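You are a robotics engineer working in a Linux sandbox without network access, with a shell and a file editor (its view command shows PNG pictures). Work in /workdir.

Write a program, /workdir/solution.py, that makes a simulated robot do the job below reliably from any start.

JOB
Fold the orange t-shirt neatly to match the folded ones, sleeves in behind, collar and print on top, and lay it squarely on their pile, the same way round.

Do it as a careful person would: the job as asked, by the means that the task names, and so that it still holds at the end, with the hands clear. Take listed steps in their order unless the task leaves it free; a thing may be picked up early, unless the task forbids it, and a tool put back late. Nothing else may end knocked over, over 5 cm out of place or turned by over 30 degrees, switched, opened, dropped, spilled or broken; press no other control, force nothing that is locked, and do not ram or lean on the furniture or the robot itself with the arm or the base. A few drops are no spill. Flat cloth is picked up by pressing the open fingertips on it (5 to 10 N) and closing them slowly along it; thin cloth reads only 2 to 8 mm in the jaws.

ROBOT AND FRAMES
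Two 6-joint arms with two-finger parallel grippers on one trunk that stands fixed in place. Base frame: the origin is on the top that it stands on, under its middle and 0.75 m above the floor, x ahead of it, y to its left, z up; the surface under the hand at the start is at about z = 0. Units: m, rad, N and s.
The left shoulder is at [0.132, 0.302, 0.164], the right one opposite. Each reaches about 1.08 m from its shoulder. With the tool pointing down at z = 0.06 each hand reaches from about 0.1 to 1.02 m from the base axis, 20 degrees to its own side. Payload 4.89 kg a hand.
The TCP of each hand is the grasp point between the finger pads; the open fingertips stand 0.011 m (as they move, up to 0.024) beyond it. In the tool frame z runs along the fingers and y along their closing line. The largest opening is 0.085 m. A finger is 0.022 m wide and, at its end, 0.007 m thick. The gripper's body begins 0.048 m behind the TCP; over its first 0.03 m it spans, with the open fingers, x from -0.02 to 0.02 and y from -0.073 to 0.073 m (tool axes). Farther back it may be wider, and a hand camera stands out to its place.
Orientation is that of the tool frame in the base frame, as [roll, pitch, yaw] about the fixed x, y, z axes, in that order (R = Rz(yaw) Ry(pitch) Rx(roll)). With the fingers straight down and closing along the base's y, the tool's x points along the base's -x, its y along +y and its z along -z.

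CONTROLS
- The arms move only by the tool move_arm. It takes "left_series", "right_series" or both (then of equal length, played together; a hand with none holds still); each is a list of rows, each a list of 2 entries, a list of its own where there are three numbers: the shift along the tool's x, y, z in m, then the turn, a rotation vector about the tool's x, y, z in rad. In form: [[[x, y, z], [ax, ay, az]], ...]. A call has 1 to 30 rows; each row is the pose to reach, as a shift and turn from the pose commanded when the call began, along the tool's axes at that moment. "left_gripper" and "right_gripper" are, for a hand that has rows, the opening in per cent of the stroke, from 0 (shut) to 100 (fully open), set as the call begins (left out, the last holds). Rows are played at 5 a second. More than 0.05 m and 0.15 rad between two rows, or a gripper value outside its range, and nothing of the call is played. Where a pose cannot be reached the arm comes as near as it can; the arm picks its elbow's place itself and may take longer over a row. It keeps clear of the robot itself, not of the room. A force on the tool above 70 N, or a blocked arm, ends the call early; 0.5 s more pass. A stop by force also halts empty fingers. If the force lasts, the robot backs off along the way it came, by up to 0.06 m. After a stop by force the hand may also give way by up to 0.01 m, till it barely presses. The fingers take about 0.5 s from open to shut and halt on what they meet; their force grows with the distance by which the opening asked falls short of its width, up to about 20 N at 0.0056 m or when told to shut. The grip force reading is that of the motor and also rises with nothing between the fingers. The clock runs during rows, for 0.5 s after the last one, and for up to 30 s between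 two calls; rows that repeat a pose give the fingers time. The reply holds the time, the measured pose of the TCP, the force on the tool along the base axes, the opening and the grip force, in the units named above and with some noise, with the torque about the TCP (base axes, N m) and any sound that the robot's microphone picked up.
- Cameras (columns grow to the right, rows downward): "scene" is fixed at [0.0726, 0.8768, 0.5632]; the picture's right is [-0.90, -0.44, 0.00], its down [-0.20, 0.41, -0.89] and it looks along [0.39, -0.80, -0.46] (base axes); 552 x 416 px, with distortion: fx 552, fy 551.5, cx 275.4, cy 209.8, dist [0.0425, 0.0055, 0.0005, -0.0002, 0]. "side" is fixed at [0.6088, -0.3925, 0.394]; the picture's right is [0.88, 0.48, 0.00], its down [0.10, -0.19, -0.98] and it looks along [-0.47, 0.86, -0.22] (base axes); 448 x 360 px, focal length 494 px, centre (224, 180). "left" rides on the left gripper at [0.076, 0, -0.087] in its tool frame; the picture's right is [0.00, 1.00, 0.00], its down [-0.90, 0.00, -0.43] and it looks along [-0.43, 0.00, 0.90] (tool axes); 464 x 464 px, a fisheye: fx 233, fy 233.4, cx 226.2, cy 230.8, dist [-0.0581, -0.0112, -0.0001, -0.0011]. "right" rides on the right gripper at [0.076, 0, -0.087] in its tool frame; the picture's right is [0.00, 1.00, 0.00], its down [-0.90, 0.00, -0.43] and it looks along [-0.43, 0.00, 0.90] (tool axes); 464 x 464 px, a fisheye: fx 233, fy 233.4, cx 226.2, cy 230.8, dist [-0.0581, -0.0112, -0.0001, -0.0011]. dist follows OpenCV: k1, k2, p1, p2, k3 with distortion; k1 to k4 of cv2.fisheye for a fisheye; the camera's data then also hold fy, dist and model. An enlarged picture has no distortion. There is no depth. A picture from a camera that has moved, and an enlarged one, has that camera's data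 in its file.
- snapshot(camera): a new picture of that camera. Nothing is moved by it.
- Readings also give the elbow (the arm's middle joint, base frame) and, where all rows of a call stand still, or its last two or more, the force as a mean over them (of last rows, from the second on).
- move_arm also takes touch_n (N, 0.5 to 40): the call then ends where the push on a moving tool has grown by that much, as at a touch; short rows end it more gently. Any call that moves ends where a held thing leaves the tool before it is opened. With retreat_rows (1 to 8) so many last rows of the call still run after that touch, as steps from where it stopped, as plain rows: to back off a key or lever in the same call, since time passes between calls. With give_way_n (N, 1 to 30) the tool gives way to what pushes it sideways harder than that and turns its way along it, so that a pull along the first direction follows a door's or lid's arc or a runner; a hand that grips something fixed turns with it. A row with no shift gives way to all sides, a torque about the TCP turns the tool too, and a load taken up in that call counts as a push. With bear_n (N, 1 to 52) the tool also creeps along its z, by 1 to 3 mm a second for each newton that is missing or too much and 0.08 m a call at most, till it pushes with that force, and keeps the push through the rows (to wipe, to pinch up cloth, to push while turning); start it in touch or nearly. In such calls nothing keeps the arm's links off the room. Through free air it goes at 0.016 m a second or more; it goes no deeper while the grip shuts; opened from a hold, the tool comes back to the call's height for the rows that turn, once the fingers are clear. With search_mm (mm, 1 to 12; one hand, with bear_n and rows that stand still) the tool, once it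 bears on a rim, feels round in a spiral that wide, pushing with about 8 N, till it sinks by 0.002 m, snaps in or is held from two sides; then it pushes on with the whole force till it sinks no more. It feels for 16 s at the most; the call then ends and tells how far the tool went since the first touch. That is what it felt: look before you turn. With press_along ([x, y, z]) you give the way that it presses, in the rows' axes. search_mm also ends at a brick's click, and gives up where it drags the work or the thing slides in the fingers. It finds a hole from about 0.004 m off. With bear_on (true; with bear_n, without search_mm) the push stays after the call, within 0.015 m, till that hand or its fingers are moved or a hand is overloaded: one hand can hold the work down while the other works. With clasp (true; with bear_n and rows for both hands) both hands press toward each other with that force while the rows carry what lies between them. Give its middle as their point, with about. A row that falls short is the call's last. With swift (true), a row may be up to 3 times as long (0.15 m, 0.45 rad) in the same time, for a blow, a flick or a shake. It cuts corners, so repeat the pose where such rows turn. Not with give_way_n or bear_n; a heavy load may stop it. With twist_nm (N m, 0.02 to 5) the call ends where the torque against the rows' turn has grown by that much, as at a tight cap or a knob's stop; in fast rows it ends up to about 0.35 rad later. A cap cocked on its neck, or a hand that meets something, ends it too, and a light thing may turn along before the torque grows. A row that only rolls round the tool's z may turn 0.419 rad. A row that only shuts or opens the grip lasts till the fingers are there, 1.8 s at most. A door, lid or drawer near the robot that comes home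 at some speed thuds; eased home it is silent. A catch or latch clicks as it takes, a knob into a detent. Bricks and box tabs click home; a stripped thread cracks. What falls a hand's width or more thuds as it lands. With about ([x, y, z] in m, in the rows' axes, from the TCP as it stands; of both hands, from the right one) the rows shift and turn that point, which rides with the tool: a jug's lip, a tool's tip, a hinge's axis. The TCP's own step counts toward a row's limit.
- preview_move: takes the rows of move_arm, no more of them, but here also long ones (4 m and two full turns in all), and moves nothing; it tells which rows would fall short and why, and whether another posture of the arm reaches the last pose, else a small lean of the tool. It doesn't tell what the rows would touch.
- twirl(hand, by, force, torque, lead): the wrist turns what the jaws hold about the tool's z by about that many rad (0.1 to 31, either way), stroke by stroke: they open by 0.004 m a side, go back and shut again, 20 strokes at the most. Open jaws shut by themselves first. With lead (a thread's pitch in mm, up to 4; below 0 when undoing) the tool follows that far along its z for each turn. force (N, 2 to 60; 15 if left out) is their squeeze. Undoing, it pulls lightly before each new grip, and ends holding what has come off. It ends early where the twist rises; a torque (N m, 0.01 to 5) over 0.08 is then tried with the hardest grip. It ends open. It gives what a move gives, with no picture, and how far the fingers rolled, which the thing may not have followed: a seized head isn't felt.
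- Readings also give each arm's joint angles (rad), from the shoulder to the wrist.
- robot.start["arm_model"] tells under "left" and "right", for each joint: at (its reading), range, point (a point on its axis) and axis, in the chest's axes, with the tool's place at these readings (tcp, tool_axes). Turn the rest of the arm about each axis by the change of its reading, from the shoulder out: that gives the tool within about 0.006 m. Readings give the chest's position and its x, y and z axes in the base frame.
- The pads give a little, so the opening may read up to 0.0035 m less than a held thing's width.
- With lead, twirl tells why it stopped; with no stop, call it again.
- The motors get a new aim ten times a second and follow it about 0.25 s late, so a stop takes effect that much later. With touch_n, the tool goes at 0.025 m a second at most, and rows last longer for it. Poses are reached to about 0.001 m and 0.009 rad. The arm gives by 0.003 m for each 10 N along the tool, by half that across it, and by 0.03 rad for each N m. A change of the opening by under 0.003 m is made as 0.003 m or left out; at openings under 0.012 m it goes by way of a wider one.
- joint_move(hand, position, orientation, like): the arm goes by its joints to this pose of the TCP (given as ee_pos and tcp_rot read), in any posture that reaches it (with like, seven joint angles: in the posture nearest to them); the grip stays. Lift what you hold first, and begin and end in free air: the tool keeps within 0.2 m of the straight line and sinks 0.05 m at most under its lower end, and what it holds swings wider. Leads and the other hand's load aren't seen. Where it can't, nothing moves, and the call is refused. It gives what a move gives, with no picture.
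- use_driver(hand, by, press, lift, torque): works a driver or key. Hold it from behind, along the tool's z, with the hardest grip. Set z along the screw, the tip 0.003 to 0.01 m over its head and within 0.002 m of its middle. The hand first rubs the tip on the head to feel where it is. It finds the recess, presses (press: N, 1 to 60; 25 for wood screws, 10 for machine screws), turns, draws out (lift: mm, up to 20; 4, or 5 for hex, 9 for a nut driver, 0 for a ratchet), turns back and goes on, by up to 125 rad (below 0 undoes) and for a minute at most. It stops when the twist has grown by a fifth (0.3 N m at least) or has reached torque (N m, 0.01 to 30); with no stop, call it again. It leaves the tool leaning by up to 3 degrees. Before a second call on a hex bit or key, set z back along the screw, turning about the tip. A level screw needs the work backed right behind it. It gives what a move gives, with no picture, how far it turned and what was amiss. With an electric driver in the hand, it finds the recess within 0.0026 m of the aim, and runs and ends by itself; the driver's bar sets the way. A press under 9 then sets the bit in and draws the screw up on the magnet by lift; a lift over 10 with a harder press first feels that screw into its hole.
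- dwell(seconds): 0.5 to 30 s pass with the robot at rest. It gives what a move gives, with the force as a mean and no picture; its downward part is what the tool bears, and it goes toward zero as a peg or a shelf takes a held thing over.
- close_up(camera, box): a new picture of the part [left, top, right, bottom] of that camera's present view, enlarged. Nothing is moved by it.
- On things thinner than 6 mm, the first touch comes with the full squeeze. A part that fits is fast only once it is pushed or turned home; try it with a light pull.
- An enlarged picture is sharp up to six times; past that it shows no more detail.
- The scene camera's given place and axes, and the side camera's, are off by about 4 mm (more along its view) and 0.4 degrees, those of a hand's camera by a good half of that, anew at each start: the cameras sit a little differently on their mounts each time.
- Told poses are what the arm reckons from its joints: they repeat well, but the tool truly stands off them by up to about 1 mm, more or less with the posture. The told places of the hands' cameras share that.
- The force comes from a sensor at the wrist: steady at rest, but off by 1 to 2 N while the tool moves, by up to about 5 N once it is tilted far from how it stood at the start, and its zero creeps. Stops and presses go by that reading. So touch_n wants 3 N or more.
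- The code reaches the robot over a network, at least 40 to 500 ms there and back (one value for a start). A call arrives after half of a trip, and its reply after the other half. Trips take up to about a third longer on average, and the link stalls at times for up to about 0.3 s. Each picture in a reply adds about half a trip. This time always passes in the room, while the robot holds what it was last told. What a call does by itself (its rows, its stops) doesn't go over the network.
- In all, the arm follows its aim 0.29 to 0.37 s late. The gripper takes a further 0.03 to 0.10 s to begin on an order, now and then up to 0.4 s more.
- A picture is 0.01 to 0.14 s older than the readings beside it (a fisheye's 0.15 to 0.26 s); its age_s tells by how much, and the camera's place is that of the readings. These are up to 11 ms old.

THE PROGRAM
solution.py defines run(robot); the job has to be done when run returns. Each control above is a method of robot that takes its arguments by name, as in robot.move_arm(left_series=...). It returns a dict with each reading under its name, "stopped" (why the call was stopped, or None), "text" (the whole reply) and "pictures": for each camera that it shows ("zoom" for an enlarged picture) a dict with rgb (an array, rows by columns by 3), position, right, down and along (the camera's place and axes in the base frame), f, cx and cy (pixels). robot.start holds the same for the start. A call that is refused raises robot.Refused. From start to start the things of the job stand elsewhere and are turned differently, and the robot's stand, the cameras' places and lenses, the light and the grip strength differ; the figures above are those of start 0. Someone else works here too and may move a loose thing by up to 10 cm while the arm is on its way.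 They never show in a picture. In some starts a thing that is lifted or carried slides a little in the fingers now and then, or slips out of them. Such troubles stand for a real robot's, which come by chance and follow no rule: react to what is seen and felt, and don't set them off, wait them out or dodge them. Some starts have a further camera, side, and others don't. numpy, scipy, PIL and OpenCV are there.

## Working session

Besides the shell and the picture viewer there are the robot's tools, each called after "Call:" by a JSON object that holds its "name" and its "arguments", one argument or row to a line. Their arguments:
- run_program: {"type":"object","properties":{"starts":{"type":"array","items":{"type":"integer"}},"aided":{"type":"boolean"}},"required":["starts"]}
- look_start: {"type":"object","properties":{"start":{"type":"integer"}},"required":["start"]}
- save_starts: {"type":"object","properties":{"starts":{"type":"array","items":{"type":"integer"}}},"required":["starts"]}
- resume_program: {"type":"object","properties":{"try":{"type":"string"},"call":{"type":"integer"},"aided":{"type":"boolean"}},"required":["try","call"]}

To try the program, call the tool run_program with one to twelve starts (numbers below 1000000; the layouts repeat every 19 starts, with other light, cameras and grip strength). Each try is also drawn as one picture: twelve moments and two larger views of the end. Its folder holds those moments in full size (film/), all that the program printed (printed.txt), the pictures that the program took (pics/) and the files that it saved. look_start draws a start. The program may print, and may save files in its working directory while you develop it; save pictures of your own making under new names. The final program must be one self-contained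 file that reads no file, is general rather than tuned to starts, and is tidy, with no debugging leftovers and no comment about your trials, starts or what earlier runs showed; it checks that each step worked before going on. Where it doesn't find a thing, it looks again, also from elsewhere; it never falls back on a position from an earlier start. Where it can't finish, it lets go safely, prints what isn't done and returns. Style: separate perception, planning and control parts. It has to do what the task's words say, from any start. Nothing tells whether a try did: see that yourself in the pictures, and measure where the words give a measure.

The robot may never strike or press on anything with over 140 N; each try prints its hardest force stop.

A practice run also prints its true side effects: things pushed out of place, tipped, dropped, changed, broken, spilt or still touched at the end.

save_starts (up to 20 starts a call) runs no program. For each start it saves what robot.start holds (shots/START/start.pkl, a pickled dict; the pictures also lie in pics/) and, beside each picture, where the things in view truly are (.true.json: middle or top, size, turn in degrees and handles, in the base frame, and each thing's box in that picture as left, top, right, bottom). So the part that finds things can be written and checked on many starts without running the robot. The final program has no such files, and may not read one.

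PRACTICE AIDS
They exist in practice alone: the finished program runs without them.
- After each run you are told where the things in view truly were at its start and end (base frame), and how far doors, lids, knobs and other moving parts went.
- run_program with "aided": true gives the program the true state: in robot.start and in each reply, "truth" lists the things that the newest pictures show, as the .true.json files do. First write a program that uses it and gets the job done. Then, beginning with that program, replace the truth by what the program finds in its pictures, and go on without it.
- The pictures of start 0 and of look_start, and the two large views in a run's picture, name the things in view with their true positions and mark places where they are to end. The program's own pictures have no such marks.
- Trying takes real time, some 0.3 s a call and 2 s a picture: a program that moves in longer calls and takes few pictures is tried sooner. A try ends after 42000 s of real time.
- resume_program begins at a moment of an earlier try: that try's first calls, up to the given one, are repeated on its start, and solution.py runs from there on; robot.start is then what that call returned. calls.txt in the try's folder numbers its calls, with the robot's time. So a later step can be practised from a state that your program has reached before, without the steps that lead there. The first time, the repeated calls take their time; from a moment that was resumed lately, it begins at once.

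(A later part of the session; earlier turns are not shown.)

```bash
cd /workdir; export OMP_NUM_THREADS=1 OPENBLAS_NUM_THREADS=1; ls runs/020_start127; cat tools/top.py tools/frames.py tools/montage.py tools/sheet.py; for s in 127 120 121 118; do echo == $s; grep -v '^  view' runs/020_start$s/log.txt | tail -42 | cut -c1-260; done
```

```text
calls.txt
film
film.png
log.txt
pics
printed.txt
room.pkl
solution.py
v01.png
v02.png
v03.png
v04.png
v05.png
v06.png
v07.png
v08.png
v09.png
x_hem_scene.png
x_hem_side.png
# top.py px first last dirs... : high resolution top-down crops of the pictures behind the FOUND lines -> viz/a.png
import sys,re,json,glob,cv2,numpy as np
sys.path.insert(0,'/workdir/tools')
from montage import montage
def top(png,c,half,z,n=420,ang=0.0):
    j=json.load(open(png[:-4]+'.json'))
    im=cv2.imread(png); u=np.linspace(half,-half,n); A,B=np.meshgrid(u,u,indexing='ij')
    X=c[0]+A*np.cos(ang)-B*np.sin(ang); Y=c[1]+A*np.sin(ang)+B*np.cos(ang)
    P=np.dstack([X,Y,np.full_like(X,z)])-np.array(j['position'])
    x,y,zz=P@np.array(j['right']),P@np.array(j['down']),P@np.array(j['along'])
    r=np.hypot(x,y)+1e-9; a=np.arctan2(r,zz); s=a*np.polyval([*j.get('dist',[0,0,0,0])[::-1],1.0],a**2)/r
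    if j.get('model')!='fisheye': s=1/zz
    return cv2.remap(im,(j['cx']+j['f']*s*x).astype(np.float32),(j['cy']+j.get('fy',j['f'])*s*y).astype(np.float32),cv2.INTER_CUBIC)
def founds(d):
    L=list(open(d+'/log.txt')); res=[]
    pics=sorted(p for p in glob.glob(d+'/pics/*.png') if not p.split('/')[-1].startswith('000'))
    snaps=[int(l.split()[0]) for l in open(d+'/calls.txt') if 'snapshot' in l or 'close_up' in l]
    off=0
    m=re.search(r'RESUMED (\d+)',''.join(L))
    if m: off=int(m[1])
    snaps=snaps[len(snaps)-len(pics):]
    for i,l in enumerate(L):
        m=re.match(r'FOUND v(\d+) #(\d+) c=\[(.*?), (.*?)\] area=(\S+) span=(\S+)',l)
        if m and int(m[2])+off in snaps:
            ang=0.0; z=0.005
            for x in L[i+1:i+6]:
                if x.startswith('FOUND'): break
                f=re.match(r'FIT .*\] (\S+) misfit (\S+)',x)
                if f and float(f[2])<0.04: ang=np.radians(float(f[1]))
                f=re.match(r'PACKET \(\[.*?\], (\S+),',x)
                if f: ang=np.radians(float(f[1]))
                f=re.match(r'TRUTH c \[.*?, .*?, (.*?)\]',x)
                if f: z=float(f[1])
            res.append(dict(v=int(m[1]),png=pics[snaps.index(int(m[2])+off)],c=(float(m[3]),float(m[4])),span=float(m[6]),ang=ang,z=z,call=int(m[2])+off))
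    return res
if __name__=='__main__':
    w,a,b=map(int,sys.argv[1:4]); rows=[]
    for d in sys.argv[4:]:
        F=founds(d); F=F[a:b] if b else F[a:]; row=[]
        for f in F:
            im=top(f['png'],f['c'],max(0.16,f['span']/2+0.02),f['z'],w,f['ang'])
            cv2.putText(im,'%s v%d #%d'%(d.split('start')[-1],f['v'],f['call']),(3,14),0,0.5,(0,255,255),1); row.append(im)
        rows.append(row)
    n=max(map(len,rows)); ims=[]
    for r in rows: ims+=r+[np.zeros((w,w,3),np.uint8)]*(n-len(r))
    cv2.imwrite('/workdir/viz/a.png',montage(ims,n,w))
# frames.py STEPNAME w cols dirs... : film frames that fall into the carry of this step
import sys,re,glob,cv2
sys.path.insert(0,'/workdir/tools')
from montage import montage
ims=[];lab=[]
for d in sys.argv[4:]:
    L=list(open(d+'/log.txt'))
    for i,l in enumerate(L):
        if l.startswith('STEP '+sys.argv[1]):
            t0=t1=None
            for x in L[i+1:]:
                m=re.match(r'  #\d+ t=(\S+)',x)
                if m and 'gripper=0.0' in x: t0=float(m[1])
                if x.startswith('  view'): break
                if m: t1=float(m[1])
            for f in sorted(glob.glob(d+'/film/*.png')):
                t=int(re.search(r'_(\d+)s',f.split('/')[-1])[1])
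                if t0 and t0<t<=t1: ims.append(cv2.imread(f)[:,54:586]); lab.append('%s +%.0f/%.0f'%(d.split('start')[-1],t-t0,t1-t0))
print(len(ims)); cv2.imwrite('/workdir/viz/a.png',montage(ims,int(sys.argv[3]),int(sys.argv[2]),lab))
import sys, cv2, numpy as np
def montage(imgs, cols, w=None, labels=None):
    if w is None: w=max(i.shape[1] for i in imgs)
    out=[]
    for k,i in enumerate(imgs):
        s=w/i.shape[1]
        i=cv2.resize(i,(w,int(round(i.shape[0]*s))),interpolation=cv2.INTER_AREA if s<1 else cv2.INTER_CUBIC)
        if i.ndim==2: i=cv2.cvtColor(i,cv2.COLOR_GRAY2BGR)
        if labels is not None:
            cv2.putText(i,str(labels[k]),(3,16),0,0.55,(0,0,0),3); cv2.putText(i,str(labels[k]),(3,16),0,0.55,(0,255,255),1)
        out.append(i)
    h=max(i.shape[0] for i in out)
    rows=(len(out)+cols-1)//cols
    M=np.zeros((rows*h,cols*w,3),np.uint8)
    for k,i in enumerate(out):
        r,c=divmod(k,cols); M[r*h:r*h+i.shape[0],c*w:(c+1)*w]=i
    return M
if __name__=='__main__':
    out,cols,w=sys.argv[1],int(sys.argv[2]),int(sys.argv[3])
    fs=sys.argv[4:]
    cv2.imwrite(out,montage([cv2.imread(f) for f in fs],cols,w,['/'.join(f.split('/')[-3:]).replace('/pics','').replace('.png','')[-30:] for f in fs]))
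import sys,glob,cv2,numpy as np
sys.path.insert(0,'/workdir/tools')
from montage import montage
# sheet.py width first last dirs...
w,a,b=map(int,sys.argv[1:4]); ims=[]; rows=[]
for d in sys.argv[4:]:
    fs=sorted(glob.glob(d+'/v*.png')); fs=fs[a:b] if b else fs[a:]
    rows.append([cv2.imread(f) for f in fs])
n=max(map(len,rows))
for r in rows: ims+=r+[np.zeros((320,320,3),np.uint8)]*(n-len(r))
cv2.imwrite('/workdir/viz/a.png',montage(ims,n,w))
== 127
  #51 t=121.0 (15s) n=10 left_gripper=58.8 l [0.654, 0.289, 0.418] o=0.0500 F=[0.5, -0.3, -0.1] r [0.424, 0.148, 0.352] o=0.0504 F=[0.2, -0.1, 0.4] 
FOUND v06 #52 c=[0.364, 0.1] area=0.104 span=0.473 unseen=0.00 white=18
TRUTH c [0.362, 0.077, 0.006] own [[0.402, 0.333, 0.004], [0.544, 0.201, 0.012], [0.357, -0.06, 0.021], [0.194, 0.057, 0.039]] neck [0.262, -0.088, 0.002] open 0.7 top 0.042
FIT (1,) [0.52, 0.247] -127.5 misfit 0.009
STEP plan_side_fold after #52 t=121
CARRY cost 0.0 gap 0.031 cpu 0.3 l [0.405, 0.316] yaw -128 lean [0.0, 0.0] r [0.177, 0.085] yaw 52 lean [0.0, 0.0]
  #53 t=124.4 (10s) n=10 left_gripper=41.2 l [0.405, 0.316, 0.114] o=0.0352 F=[0.3, -0.5, 0.2] r [0.176, 0.085, 0.114] o=0.0352 F=[0.3, -0.7, 1.1] 
  #55 t=126.0 (37s) n=3 left_gripper=41.2 l [0.406, 0.315, 0.025] o=0.0352 F=[-0.4, -0.3, 5.4] r [0.177, 0.085, 0.027] o=0.0356 F=[-0.4, -2.1, 11.9] 
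  #56 t=127.2 (78s) n=1 left_gripper=0.0 l [0.406, 0.315, 0.026] o=0.0040 F=[-0.4, 0.3, 3.7] r [0.177, 0.086, 0.029] o=0.0032 F=[3.2, -1.6, 12.3] 
  #57 t=130.0 (159s) n=10 l [0.47, 0.266, 0.035] o=0.0040 F=[0.8, 0.1, 0.2] r [0.306, -0.015, 0.035] o=0.0032 F=[-2.5, 0.4, 4.1] 
  #58 t=131.2 (62s) n=1 left_gripper=25.9 l [0.47, 0.266, 0.035] o=0.0220 F=[0.9, 0.1, 0.6] r [0.306, -0.015, 0.034] o=0.0220 F=[-3.5, 0.5, 4.6] 
  #59 t=132.5 (47s) n=3 l [0.486, 0.254, 0.135] o=0.0220 F=[0.3, -0.3, 0.0] r [0.322, -0.027, 0.135] o=0.0220 F=[-1.9, -0.3, 0.8] 
  #60 t=135.3 (8s) n=10 left_gripper=58.8 l [0.599, 0.352, 0.418] o=0.0500 F=[0.0, -0.2, -0.3] r [0.414, 0.157, 0.351] o=0.0500 F=[-0.3, -0.2, 0.0] 
FOUND v07 #61 c=[0.387, 0.082] area=0.076 span=0.454 unseen=0.00 white=63
TRUTH c [0.377, 0.067, 0.008] own [[0.484, 0.271, 0.016], [0.536, 0.211, 0.012], [0.358, -0.06, 0.019], [0.307, -0.034, 0.017]] neck [0.258, -0.085, 0.002] open 0.53 top 0.036
FIT (1, -1) [0.514, 0.254] -126.6 misfit 0.008
STEP plan_half_fold after #61 t=135
CARRY cost 0.3 gap 0.035 cpu 0.6 r [0.327, -0.123] yaw 143 lean [0.0, 0.0] l [0.206, -0.035] yaw -37 lean [0.0, 0.0]
  #62 t=140.2 (13s) n=16 left_gripper=47.1 l [0.205, -0.035, 0.115] o=0.0400 F=[0.6, 0.0, 0.2] r [0.327, -0.124, 0.114] o=0.0400 F=[-0.6, -0.3, 0.9] 
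  #64 t=141.8 (31s) n=3 left_gripper=47.1 l [0.205, -0.036, 0.026] o=0.0404 F=[-1.5, 1.8, 10.6] r [0.328, -0.123, 0.026] o=0.0404 F=[-1.1, 1.5, 9.1] 
  #65 t=143.4 (97s) n=1 left_gripper=0.0 l [0.206, -0.035, 0.028] o=0.0000 F=[1.3, 2.5, 9.3] r [0.328, -0.122, 0.028] o=0.0032 F=[1.4, 1.1, 10.2] 
  #66 t=145.1 (94s) n=1 left_gripper=47.1 l [0.205, -0.036, 0.045] o=0.0400 F=[0.3, -0.4, 0.1] 
  #67 t=146.2 (73s) n=2 left_gripper=47.1 l [0.206, -0.035, 0.026] o=0.0404 F=[0.3, 0.6, 10.0] 
  #68 t=147.9 (109s) n=1 left_gripper=0.0 l [0.206, -0.035, 0.028] o=0.0040 F=[2.2, 0.5, 8.6] 
  #69 t=152.2 (219s) n=18 l [0.445, 0.287, 0.043] o=0.0020 F=[0.1, 0.6, -0.3] r [0.564, 0.196, 0.044] o=0.0032 F=[-0.4, 0.3, 1.7] 
  #70 t=153.4 (56s) n=1 left_gripper=25.9 l [0.445, 0.287, 0.043] o=0.0220 F=[-0.2, 0.3, -0.5] r [0.564, 0.196, 0.043] o=0.0220 F=[0.2, 0.3, 0.9] 
  #71 t=154.8 (50s) n=3 l [0.457, 0.302, 0.143] o=0.0220 F=[0.5, -0.3, -0.4] r [0.575, 0.212, 0.144] o=0.0220 F=[-0.5, -0.6, 0.1] 
  #72 t=157.6 (11s) n=10 left_gripper=58.8 l [0.57, 0.401, 0.418] o=0.0500 F=[-0.1, -0.4, 0.0] r [0.39, 0.206, 0.29] o=0.0500 F=[0.2, 0.2, 0.5] 
FOUND v08 #73 c=[0.445, 0.174] area=0.039 span=0.271 unseen=0.00 white=1615
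TRUTH c [0.444, 0.17, 0.015] own [[0.469, 0.252, 0.015], [0.52, 0.198, 0.01], [0.526, 0.166, 0.013], [0.444, 0.232, 0.009]] neck [0.511, 0.261, 0.002] open 0.28 top 0.041
PACKET ([0.445, 0.174], 53.7, [0.215, 0.178])
  #74 t=161.3 (8s) n=13 left_gripper=58.8 l [0.57, 0.401, 0.418] o=0.0500 F=[0.3, -0.4, -0.5] r [0.078, -0.156, 0.314] o=0.0500 F=[-0.3, 0.6, 0.2] 
FOUND v09 #75 c=[0.13, -0.204] area=0.037 span=0.253 unseen=0.00 white=1542
TRUTH c [0.444, 0.17, 0.015] own [[0.469, 0.252, 0.015], [0.52, 0.198, 0.01], [0.526, 0.166, 0.013], [0.444, 0.232, 0.009]] neck [0.511, 0.261, 0.002] open 0.28 top 0.041
PILE {'centre': [0.135, -0.206, 0.031]}
PILE {'centre': [0.141, -0.206, 0.01]}
PACKET ([0.129, -0.204], -19.1, [0.207, 0.176])
STEP plan_tow variant A
CARRY cost 1.0 gap 0.030 cpu 0.2 l [0.385, 0.091] yaw -36 lean [0.0, 0.0]
  #76 t=165.1 (10s) n=12 left_gripper=47.1 l [0.384, 0.091, 0.115] o=0.0400 F=[0.4, -0.2, 0.3] r [-0.068, -0.317, 0.418] o=0.0400 F=[-0.5, 0.4, 0.2] 
MOVED?
  #78 t=166.3 (3s) n=1 l [0.384, 0.091, 0.158] o=0.0400 F=[0.3, -0.7, 0.0] r [-0.068, -0.317, 0.418] o=0.0400 F=[-0.3, 0.6, 0.3] 
== 120
  #58 t=133.8 (131s) n=10 l [0.479, 0.152, 0.035] o=0.0031 F=[-0.6, 0.3, -0.8] r [0.289, -0.07, 0.033] o=0.0027 F=[1.1, -0.8, 0.8] 
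  #59 t=135.0 (59s) n=1 left_gripper=25.9 l [0.479, 0.153, 0.035] o=0.0224 F=[-0.3, 0.4, -0.8] r [0.289, -0.07, 0.034] o=0.0221 F=[0.2, -0.2, 2.2] 
  #60 t=136.3 (51s) n=3 l [0.491, 0.137, 0.135] o=0.0224 F=[-0.3, 0.6, -0.2] r [0.301, -0.087, 0.133] o=0.0218 F=[0.2, 0.2, -0.5] 
  #61 t=139.1 (6s) n=10 left_gripper=58.8 l [0.403, 0.053, 0.354] o=0.0503 F=[0.4, 0.2, 0.1] r [0.242, -0.169, 0.416] o=0.0496 F=[0.0, 0.3, -0.2] 
FOUND v07 #62 c=[0.352, -0.005] area=0.075 span=0.454 unseen=0.00 white=0
TRUTH c [0.338, -0.017, 0.008] own [[0.483, 0.156, 0.016], [0.517, 0.104, 0.015], [0.286, -0.115, 0.019], [0.258, -0.046, 0.016]] neck [0.196, -0.15, 0.002] open 0.52 top 0.036
FIT (1, -1) [0.517, 0.129] -141.1 misfit 0.012
STEP plan_half_fold after #62 t=139
CARRY cost 0.5 gap 0.018 cpu 0.7 r [0.238, -0.193] yaw 129 lean [0.0, 0.0] l [0.156, -0.066] yaw -51 lean [0.06, -0.08]
  #63 t=143.7 (12s) n=14 left_gripper=47.1 l [0.155, -0.067, 0.115] o=0.0405 F=[0.4, 0.0, 0.0] r [0.237, -0.191, 0.116] o=0.0394 F=[-0.1, 0.0, 0.5] 
  #65 t=145.4 (28s) n=3 left_gripper=47.1 l [0.156, -0.066, 0.026] o=0.0408 F=[-1.3, 1.8, 9.2] r [0.237, -0.19, 0.026] o=0.0401 F=[-0.9, 1.1, 6.3] 
  #66 t=147.0 (92s) n=1 left_gripper=0.0 l [0.156, -0.066, 0.028] o=0.0027 F=[1.4, 1.0, 9.4] r [0.237, -0.19, 0.028] o=0.0037 F=[1.4, 1.5, 5.9] 
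  #67 t=151.3 (227s) n=18 l [0.448, 0.171, 0.044] o=0.0027 F=[-0.3, -0.3, 0.5] r [0.555, 0.063, 0.043] o=0.0027 F=[-0.7, 1.7, -1.0] 
  #68 t=152.5 (58s) n=1 left_gripper=25.9 l [0.448, 0.171, 0.044] o=0.0221 F=[-0.9, -0.2, 0.1] r [0.555, 0.063, 0.043] o=0.0218 F=[-0.6, 1.5, -1.5] 
  #69 t=153.8 (55s) n=3 l [0.464, 0.183, 0.144] o=0.0221 F=[-0.3, -0.1, -0.5] r [0.57, 0.074, 0.143] o=0.0218 F=[-0.6, 0.8, -1.5] 
  #70 t=157.9 (14s) n=15 left_gripper=58.8 l [0.479, 0.006, 0.313] o=0.0500 F=[0.3, 0.3, 0.4] r [0.212, 0.013, 0.42] o=0.0496 F=[-0.5, 1.3, -0.1] 
FOUND v08 #71 c=[0.444, 0.062] area=0.038 span=0.274 unseen=0.00 white=1775
TRUTH c [0.438, 0.059, 0.014] own [[0.478, 0.134, 0.01], [0.505, 0.103, 0.009], [0.501, 0.023, 0.01], [0.407, 0.117, 0.018]] neck [0.533, 0.116, 0.002] open 0.27 top 0.039
PACKET ([0.444, 0.063], 38.4, [0.212, 0.176])
  #72 t=162.8 (13s) n=18 left_gripper=58.8 l [0.479, 0.005, 0.418] o=0.0500 F=[0.4, -0.1, 0.1] r [-0.29, -0.085, 0.325] o=0.0496 F=[0.4, -0.8, -0.4] 
FOUND v09 #73 c=[-0.243, -0.02] area=0.038 span=0.255 unseen=0.00 white=1351
TRUTH c [0.438, 0.059, 0.014] own [[0.478, 0.134, 0.01], [0.505, 0.103, 0.009], [0.501, 0.023, 0.01], [0.407, 0.117, 0.018]] neck [0.533, 0.116, 0.002] open 0.27 top 0.039
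PILE {'centre': [-0.24, -0.024, 0.031]}
PILE {'centre': [-0.232, -0.028, 0.01]}
PACKET ([-0.244, -0.019], -42.8, [0.211, 0.177])
STEP plan_tow variant A
CARRY cost 4.1 gap 0.014 cpu 0.2 l [0.365, 0.0] yaw -52 lean [0.0, 0.0]
  #74 t=166.1 (9s) n=9 left_gripper=47.1 l [0.364, 0.0, 0.114] o=0.0401 F=[0.2, 0.0, 0.5] r [-0.18, -0.19, 0.419] o=0.0394 F=[-0.6, 0.8, -0.4] 
  #76 t=167.7 (30s) n=3 left_gripper=47.1 l [0.365, 0.001, 0.027] o=0.0411 F=[-0.8, 4.5, 13.5] 
  #77 t=169.2 (84s) n=1 left_gripper=0.0 l [0.366, -0.0, 0.03] o=0.0041 F=[1.8, 2.7, 13.4] 
  #78 t=175.8 (359s) n=29 l [-0.114, -0.181, 0.043] o=0.0037 F=[0.4, -0.2, -0.1] 
AT tow
TRUTH c [-0.033, -0.196, 0.014] own [[0.05, -0.183, 0.009], [0.045, -0.22, 0.009], [-0.021, -0.267, 0.009], [-0.007, -0.138, 0.015]] neck [0.074, -0.233, 0.016] open 0.25 top 0.044
PILE {'centre': [-0.232, -0.028, 0.01]}
PILE {'centre': [-0.24, -0.024, 0.031]}
  #80 t=177.6 (80s) n=16 l [-0.146, -0.13, 0.101] o=0.0037 F=[0.2, 0.0, -0.7]  NOTE left hand out of reach, approached as far as the arm can: row 4 (row 4: the arm would meet the other arm; short by 0.003 m and 0.07 rad)
  #81 t=178.7 (41s) n=1 left_gripper=25.9 l [-0.146, -0.13, 0.101] o=0.0218 F=[0.2, 0.3, -0.2] 
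  #82 t=179.6 (3s) n=8 l [-0.146, -0.13, 0.101] o=0.0218 F=[0.3, -0.2, -0.2]  NOTE left hand out of reach, approached as far as the arm can: row 1 (row 1: the arm would meet the robot's body; short by 0.042 m and 0.07 rad)
TROUBLE in plan_transit : there is no free way for the arms
TROUBLE in travel : there is no free way for the arms
TROUBLE in find : there is no free way for the arms
  #83 t=181.3 (4s) n=2 l [-0.146, -0.13, 0.101] o=0.0218 F=[0.3, 0.0, -0.3] r [-0.18, -0.19, 0.419] o=0.0394 F=[-0.6, 1.0, -0.2]  NOTE left hand out of reach, approached as far as the arm can: row 1 (row 1: the arm would meet the other arm; short by 0.03 m and
== 121
FIT (1, -1) [0.462, 0.164] -139.2 misfit 0.011
STEP plan_half_fold after #66 t=155
CARRY cost 22.7 gap 0.008 cpu 6.6 l [0.2, -0.161] yaw -29 lean [0.44, -0.24] r [0.104, -0.046] yaw 131 lean [0.2, -0.23]
  #67 t=166.4 (30s) n=19 left_gripper=47.1 l [0.2, -0.161, 0.114] o=0.0403 F=[-0.6, -1.0, -0.6] r [0.104, -0.046, 0.115] o=0.0400 F=[1.1, -1.5, 0.9] 
  #69 t=168.6 (48s) n=4 left_gripper=47.1 l [0.199, -0.161, 0.028] o=0.0409 F=[-1.9, -0.2, 8.6] r [0.104, -0.046, 0.027] o=0.0403 F=[-0.4, -1.1, 7.1] 
  #70 t=170.2 (85s) n=1 left_gripper=0.0 l [0.2, -0.161, 0.03] o=0.0031 F=[0.4, 0.0, 6.9] r [0.106, -0.045, 0.029] o=0.0000 F=[2.0, 0.6, 7.9] 
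  #71 t=171.8 (75s) n=1 right_gripper=47.1 r [0.104, -0.046, 0.044] o=0.0400 F=[-0.6, -0.3, -0.4] 
  #72 t=173.0 (49s) n=2 right_gripper=47.1 r [0.104, -0.045, 0.028] o=0.0403 F=[-0.4, -0.8, 8.0] 
  #73 t=174.8 (90s) n=1 right_gripper=0.0 r [0.104, -0.045, 0.029] o=0.0045 F=[-0.7, -1.5, 10.1] 
  #74 t=180.1 (370s) n=23 l [0.496, 0.095, 0.044] o=0.0028 F=[-0.4, -0.9, 0.1] r [0.397, 0.206, 0.044] o=0.0045 F=[-1.0, 1.4, 0.5] 
  #75 t=181.3 (53s) n=1 left_gripper=25.9 l [0.495, 0.095, 0.043] o=0.0221 F=[-1.0, -0.8, -0.4] r [0.397, 0.206, 0.044] o=0.0224 F=[-1.3, 1.3, 0.2] 
  #76 t=182.9 (58s) n=4 l [0.511, 0.108, 0.143] o=0.0221 F=[-1.4, -1.1, -1.7] r [0.412, 0.219, 0.144] o=0.0224 F=[0.0, 1.3, 0.4] 
  #77 t=186.3 (16s) n=13 left_gripper=58.8 l [0.445, 0.059, 0.281] o=0.0501 F=[0.1, 0.2, -0.6] r [0.203, -0.037, 0.419] o=0.0504 F=[-0.4, 1.1, -0.4] 
FOUND v08 #78 c=[0.392, 0.095] area=0.036 span=0.263 unseen=0.00 white=1101
TRUTH c [0.397, 0.099, 0.016] own [[0.383, 0.18, 0.008], [0.457, 0.117, 0.009], [0.443, 0.095, 0.013], [0.442, 0.131, 0.022]] neck [0.482, 0.168, -0.008] open 0.28 top 0.053
PACKET ([0.392, 0.096], 38.2, [0.196, 0.184])
  transit cpu 0.6
  #79 t=191.7 (13s) n=18 left_gripper=58.8 l [0.445, 0.059, 0.418] o=0.0501 F=[0.3, 0.0, -0.7] r [-0.358, -0.016, 0.281] o=0.0504 F=[-0.4, 0.0, 0.2] 
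FOUND v09 #80 c=[-0.289, -0.049] area=0.037 span=0.255 unseen=0.00 white=1920
TRUTH c [0.397, 0.099, 0.016] own [[0.383, 0.18, 0.008], [0.457, 0.117, 0.009], [0.443, 0.095, 0.013], [0.442, 0.131, 0.022]] neck [0.482, 0.168, -0.008] open 0.28 top 0.053
PILE {'centre': [-0.286, -0.051, 0.031]}
PILE {'centre': [-0.282, -0.053, 0.01]}
PACKET ([-0.29, -0.049], -11.5, [0.209, 0.176])
STEP plan_tow variant A
CARRY cost 0.8 gap 0.031 cpu 0.1 r [0.319, 0.039] yaw 128 lean [0.0, 0.0]
  #81 t=197.2 (12s) n=20 left_gripper=47.1 l [0.589, 0.099, 0.418] o=0.0400 F=[-0.7, 0.1, -0.3] r [0.32, 0.039, 0.114] o=0.0403 F=[-0.2, 0.8, 0.1] 
  #83 t=198.9 (24s) n=3 right_gripper=47.1 r [0.321, 0.04, 0.026] o=0.0409 F=[-0.4, 0.7, 8.7] 
  #84 t=199.8 (34s) n=1 right_gripper=0.0 r [0.32, 0.04, 0.028] o=0.0039 F=[-0.6, 0.6, 8.4] 
  #85 t=205.4 (262s) n=24 r [-0.095, -0.133, 0.039] o=0.0036 F=[0.4, 0.9, 0.1] 
AT tow
TRUTH c [-0.002, -0.15, 0.016] own [[0.05, -0.083, 0.011], [0.052, -0.183, 0.009], [0.026, -0.187, 0.013], [0.052, -0.162, 0.022]] neck [0.109, -0.166, 0.002] open 0.27 top 0.05
PILE {'centre': [-0.282, -0.053, 0.01]}
PILE {'centre': [-0.286, -0.051, 0.031]}
  #87 t=208.6 (134s) n=10 r [-0.373, -0.031, 0.077] o=0.0036 F=[0.9, 0.9, 0.0] 
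  #88 t=209.8 (36s) n=1 right_gripper=25.9 r [-0.373, -0.031, 0.077] o=0.0216 F=[0.5, 1.0, 0.6] 
  #89 t=211.1 (23s) n=3 r [-0.393, -0.032, 0.176] o=0.0216 F=[0.2, 0.2, 0.1] 
  #90 t=215.0 (9s) n=14 left_gripper=58.8 l [0.589, 0.099, 0.418] o=0.0501 F=[-0.1, 0.0, -0.6] r [-0.212, -0.044, 0.304] o=0.0507 F=[-0.5, -0.3, -0.4] 
FOUND v10 #91 c=[-0.296, -0.054] area=0.042 span=0.291 unseen=0.00 white=1458
TRUTH c [-0.28, -0.06, 0.056] own [[-0.219, -0.001, 0.056], [-0.227, -0.096, 0.051], [-0.256, -0.099, 0.055], [-0.228, -0.078, 0.063]] neck [-0.191, -0.082, 0.028] open 0.26 top 0.093
PILE {'centre': [-0.312, -0.043, 0.031]}
PILE {'centre': [-0.29, -0.051, 0.01]}
PACKET ([-0.299, -0.054], -15.0, [0.236, 0.179])
== 118
STEP plan_half_fold after #62 t=145
CARRY cost 1.0 gap 0.024 cpu 0.6 r [0.264, -0.141] yaw 130 lean [0.0, 0.0] l [0.167, -0.027] yaw -50 lean [0.0, 0.0]
  #63 t=149.2 (11s) n=14 left_gripper=47.1 l [0.166, -0.027, 0.115] o=0.0405 F=[-0.3, -0.2, 0.2] r [0.264, -0.142, 0.114] o=0.0397 F=[0.4, 0.6, 0.5] 
  #65 t=150.8 (28s) n=3 left_gripper=47.1 l [0.167, -0.027, 0.026] o=0.0413 F=[-1.9, 1.7, 8.7] r [0.265, -0.141, 0.026] o=0.0408 F=[-0.2, 1.5, 9.9] 
  #66 t=152.4 (85s) n=1 left_gripper=0.0 l [0.169, -0.028, 0.027] o=0.0000 F=[1.7, 1.0, 7.7] r [0.266, -0.14, 0.028] o=0.0024 F=[3.1, 1.8, 10.2] 
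  #67 t=153.4 (54s) n=1 left_gripper=47.1 l [0.166, -0.028, 0.044] o=0.0400 F=[-0.5, -0.4, -0.1] 
  #68 t=154.5 (69s) n=2 left_gripper=47.1 l [0.167, -0.027, 0.026] o=0.0405 F=[-1.1, 0.8, 7.7] 
  #69 t=156.1 (88s) n=1 left_gripper=0.0 l [0.168, -0.028, 0.028] o=0.0049 F=[1.4, 0.9, 8.1] 
  #70 t=160.5 (202s) n=18 l [0.478, 0.234, 0.044] o=0.0035 F=[0.5, 0.0, 0.6] r [0.574, 0.118, 0.043] o=0.0019 F=[0.4, 2.3, 0.7] 
  #71 t=162.0 (78s) n=1 left_gripper=25.9 l [0.478, 0.234, 0.044] o=0.0216 F=[0.0, -0.2, 0.5] r [0.574, 0.118, 0.043] o=0.0219 F=[0.2, 2.1, 0.4] 
  #72 t=163.5 (55s) n=3 l [0.493, 0.247, 0.144] o=0.0216 F=[-0.4, -0.1, -0.1] r [0.589, 0.131, 0.144] o=0.0219 F=[0.4, 1.6, 0.0] 
  #73 t=167.7 (18s) n=16 left_gripper=58.8 l [0.499, 0.061, 0.298] o=0.0497 F=[-0.5, -0.3, 0.2] r [0.232, 0.005, 0.418] o=0.0500 F=[0.5, 0.6, 0.4] 
FOUND v08 #74 c=[0.45, 0.118] area=0.039 span=0.271 unseen=0.00 white=1663
TRUTH c [0.451, 0.12, 0.014] own [[0.495, 0.18, 0.008], [0.534, 0.155, 0.01], [0.425, 0.14, 0.024], [0.46, 0.2, 0.013]] neck [0.544, 0.183, 0.002] open 0.27 top 0.041
PACKET ([0.45, 0.119], 39.9, [0.216, 0.18])
  #75 t=173.3 (13s) n=21 left_gripper=58.8 l [0.5, 0.06, 0.419] o=0.0497 F=[-0.7, -0.7, -0.1] r [-0.286, -0.068, 0.322] o=0.0500 F=[0.2, 0.0, 0.8] 
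FOUND v09 #76 c=[-0.243, -0.007] area=0.036 span=0.251 unseen=0.00 white=992
TRUTH c [0.451, 0.12, 0.014] own [[0.495, 0.18, 0.008], [0.534, 0.155, 0.01], [0.425, 0.14, 0.024], [0.46, 0.2, 0.013]] neck [0.544, 0.183, 0.002] open 0.27 top 0.041
PILE {'centre': [-0.239, -0.012, 0.031]}
PILE {'centre': [-0.238, -0.021, 0.01]}
PACKET ([-0.244, -0.006], -50.8, [0.207, 0.174])
STEP plan_tow variant A
CARRY cost 4.1 gap 0.013 cpu 0.2 l [0.371, 0.053] yaw -50 lean [0.0, 0.0]
  #77 t=176.7 (8s) n=9 left_gripper=47.1 l [0.371, 0.053, 0.114] o=0.0397 F=[-0.9, -0.2, 0.2] r [-0.239, -0.164, 0.418] o=0.0400 F=[0.2, 0.6, 0.3] 
  #79 t=178.4 (32s) n=3 left_gripper=47.1 l [0.372, 0.054, 0.026] o=0.0408 F=[-1.3, 1.9, 11.1] 
  #80 t=179.3 (49s) n=1 left_gripper=0.0 l [0.373, 0.053, 0.028] o=0.0043 F=[0.8, 0.5, 9.1] 
  #81 t=186.1 (319s) n=30 l [-0.101, -0.242, 0.039] o=0.0035 F=[0.1, -0.1, 0.0] 
  #82 t=187.6 (88s) n=4 l [-0.14, -0.196, 0.039] o=0.0035 F=[0.1, -0.9, -0.4] 
AT tow
TRUTH c [-0.055, -0.23, 0.013] own [[0.019, -0.238, 0.009], [0.019, -0.287, 0.01], [-0.054, -0.199, 0.023], [0.017, -0.199, 0.012]] neck [0.045, -0.278, 0.002] open 0.26 top 0.04
PILE {'centre': [-0.238, -0.021, 0.01]}
PILE {'centre': [-0.239, -0.012, 0.031]}
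  #84 t=189.9 (124s) n=21 l [-0.175, -0.113, 0.106] o=0.0035 F=[-0.3, -0.9, -0.6]  NOTE left hand out of reach, approached as far as the arm can: row 7 (row 7: the arm would meet the robot's body; short by 0.006 m and 0.105 rad)
  #85 t=191.1 (51s) n=1 left_gripper=25.9 l [-0.175, -0.113, 0.106] o=0.0216 F=[-0.4, -0.9, -0.3] 
  #86 t=192.1 (8s) n=8 l [-0.175, -0.113, 0.106] o=0.0216 F=[-0.3, -1.3, -0.3]  NOTE left hand out of reach, approached as far as the arm can: row 1 (row 1: the arm would meet the robot's body; short by 0.039 m and 0.087 rad)
  #87 t=197.3 (17s) n=21 left_gripper=58.8 l [0.141, 0.008, 0.421] o=0.0505 F=[-0.4, -0.4, -0.4] r [-0.279, -0.073, 0.32] o=0.0500 F=[0.0, 0.2, 0.3] 
FOUND v10 #88 c=[-0.194, -0.072] area=0.059 span=0.390 unseen=0.00 white=1413
TRUTH c [-0.124, -0.157, 0.019] own [[-0.062, -0.192, 0.009], [-0.083, -0.237, 0.01], [-0.106, -0.127, 0.024], [-0.048, -0.154, 0.012]] neck [-0.055, -0.241, 0.002] open 0.24 top 0.07
PILE {'centre': [-0.239, -0.012, 0.031]}
PILE {'centre': [-0.238, -0.021, 0.01]}
PACKET None
  #89 t=198.5 (3s) n=1 l [0.141, 0.008, 0.421] o=0.0505 F=[-0.5, -0.5, -0.4] r [-0.279, -0.073, 0.32] o=0.0500 F=[0.1, 0.2, 0.6] 
```

```bash
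cd /workdir; export OMP_NUM_THREADS=1 OPENBLAS_NUM_THREADS=1; python3 tools/top.py 300 -7 0 runs/020_start{127,120,121,118,88,84}; cp viz/a.png viz/b.png; python3 tools/top.py 300 -7 0 runs/020_start{91,85,95,98,105,112}; cp viz/a.png viz/c.png
```

```text
(no output)
```

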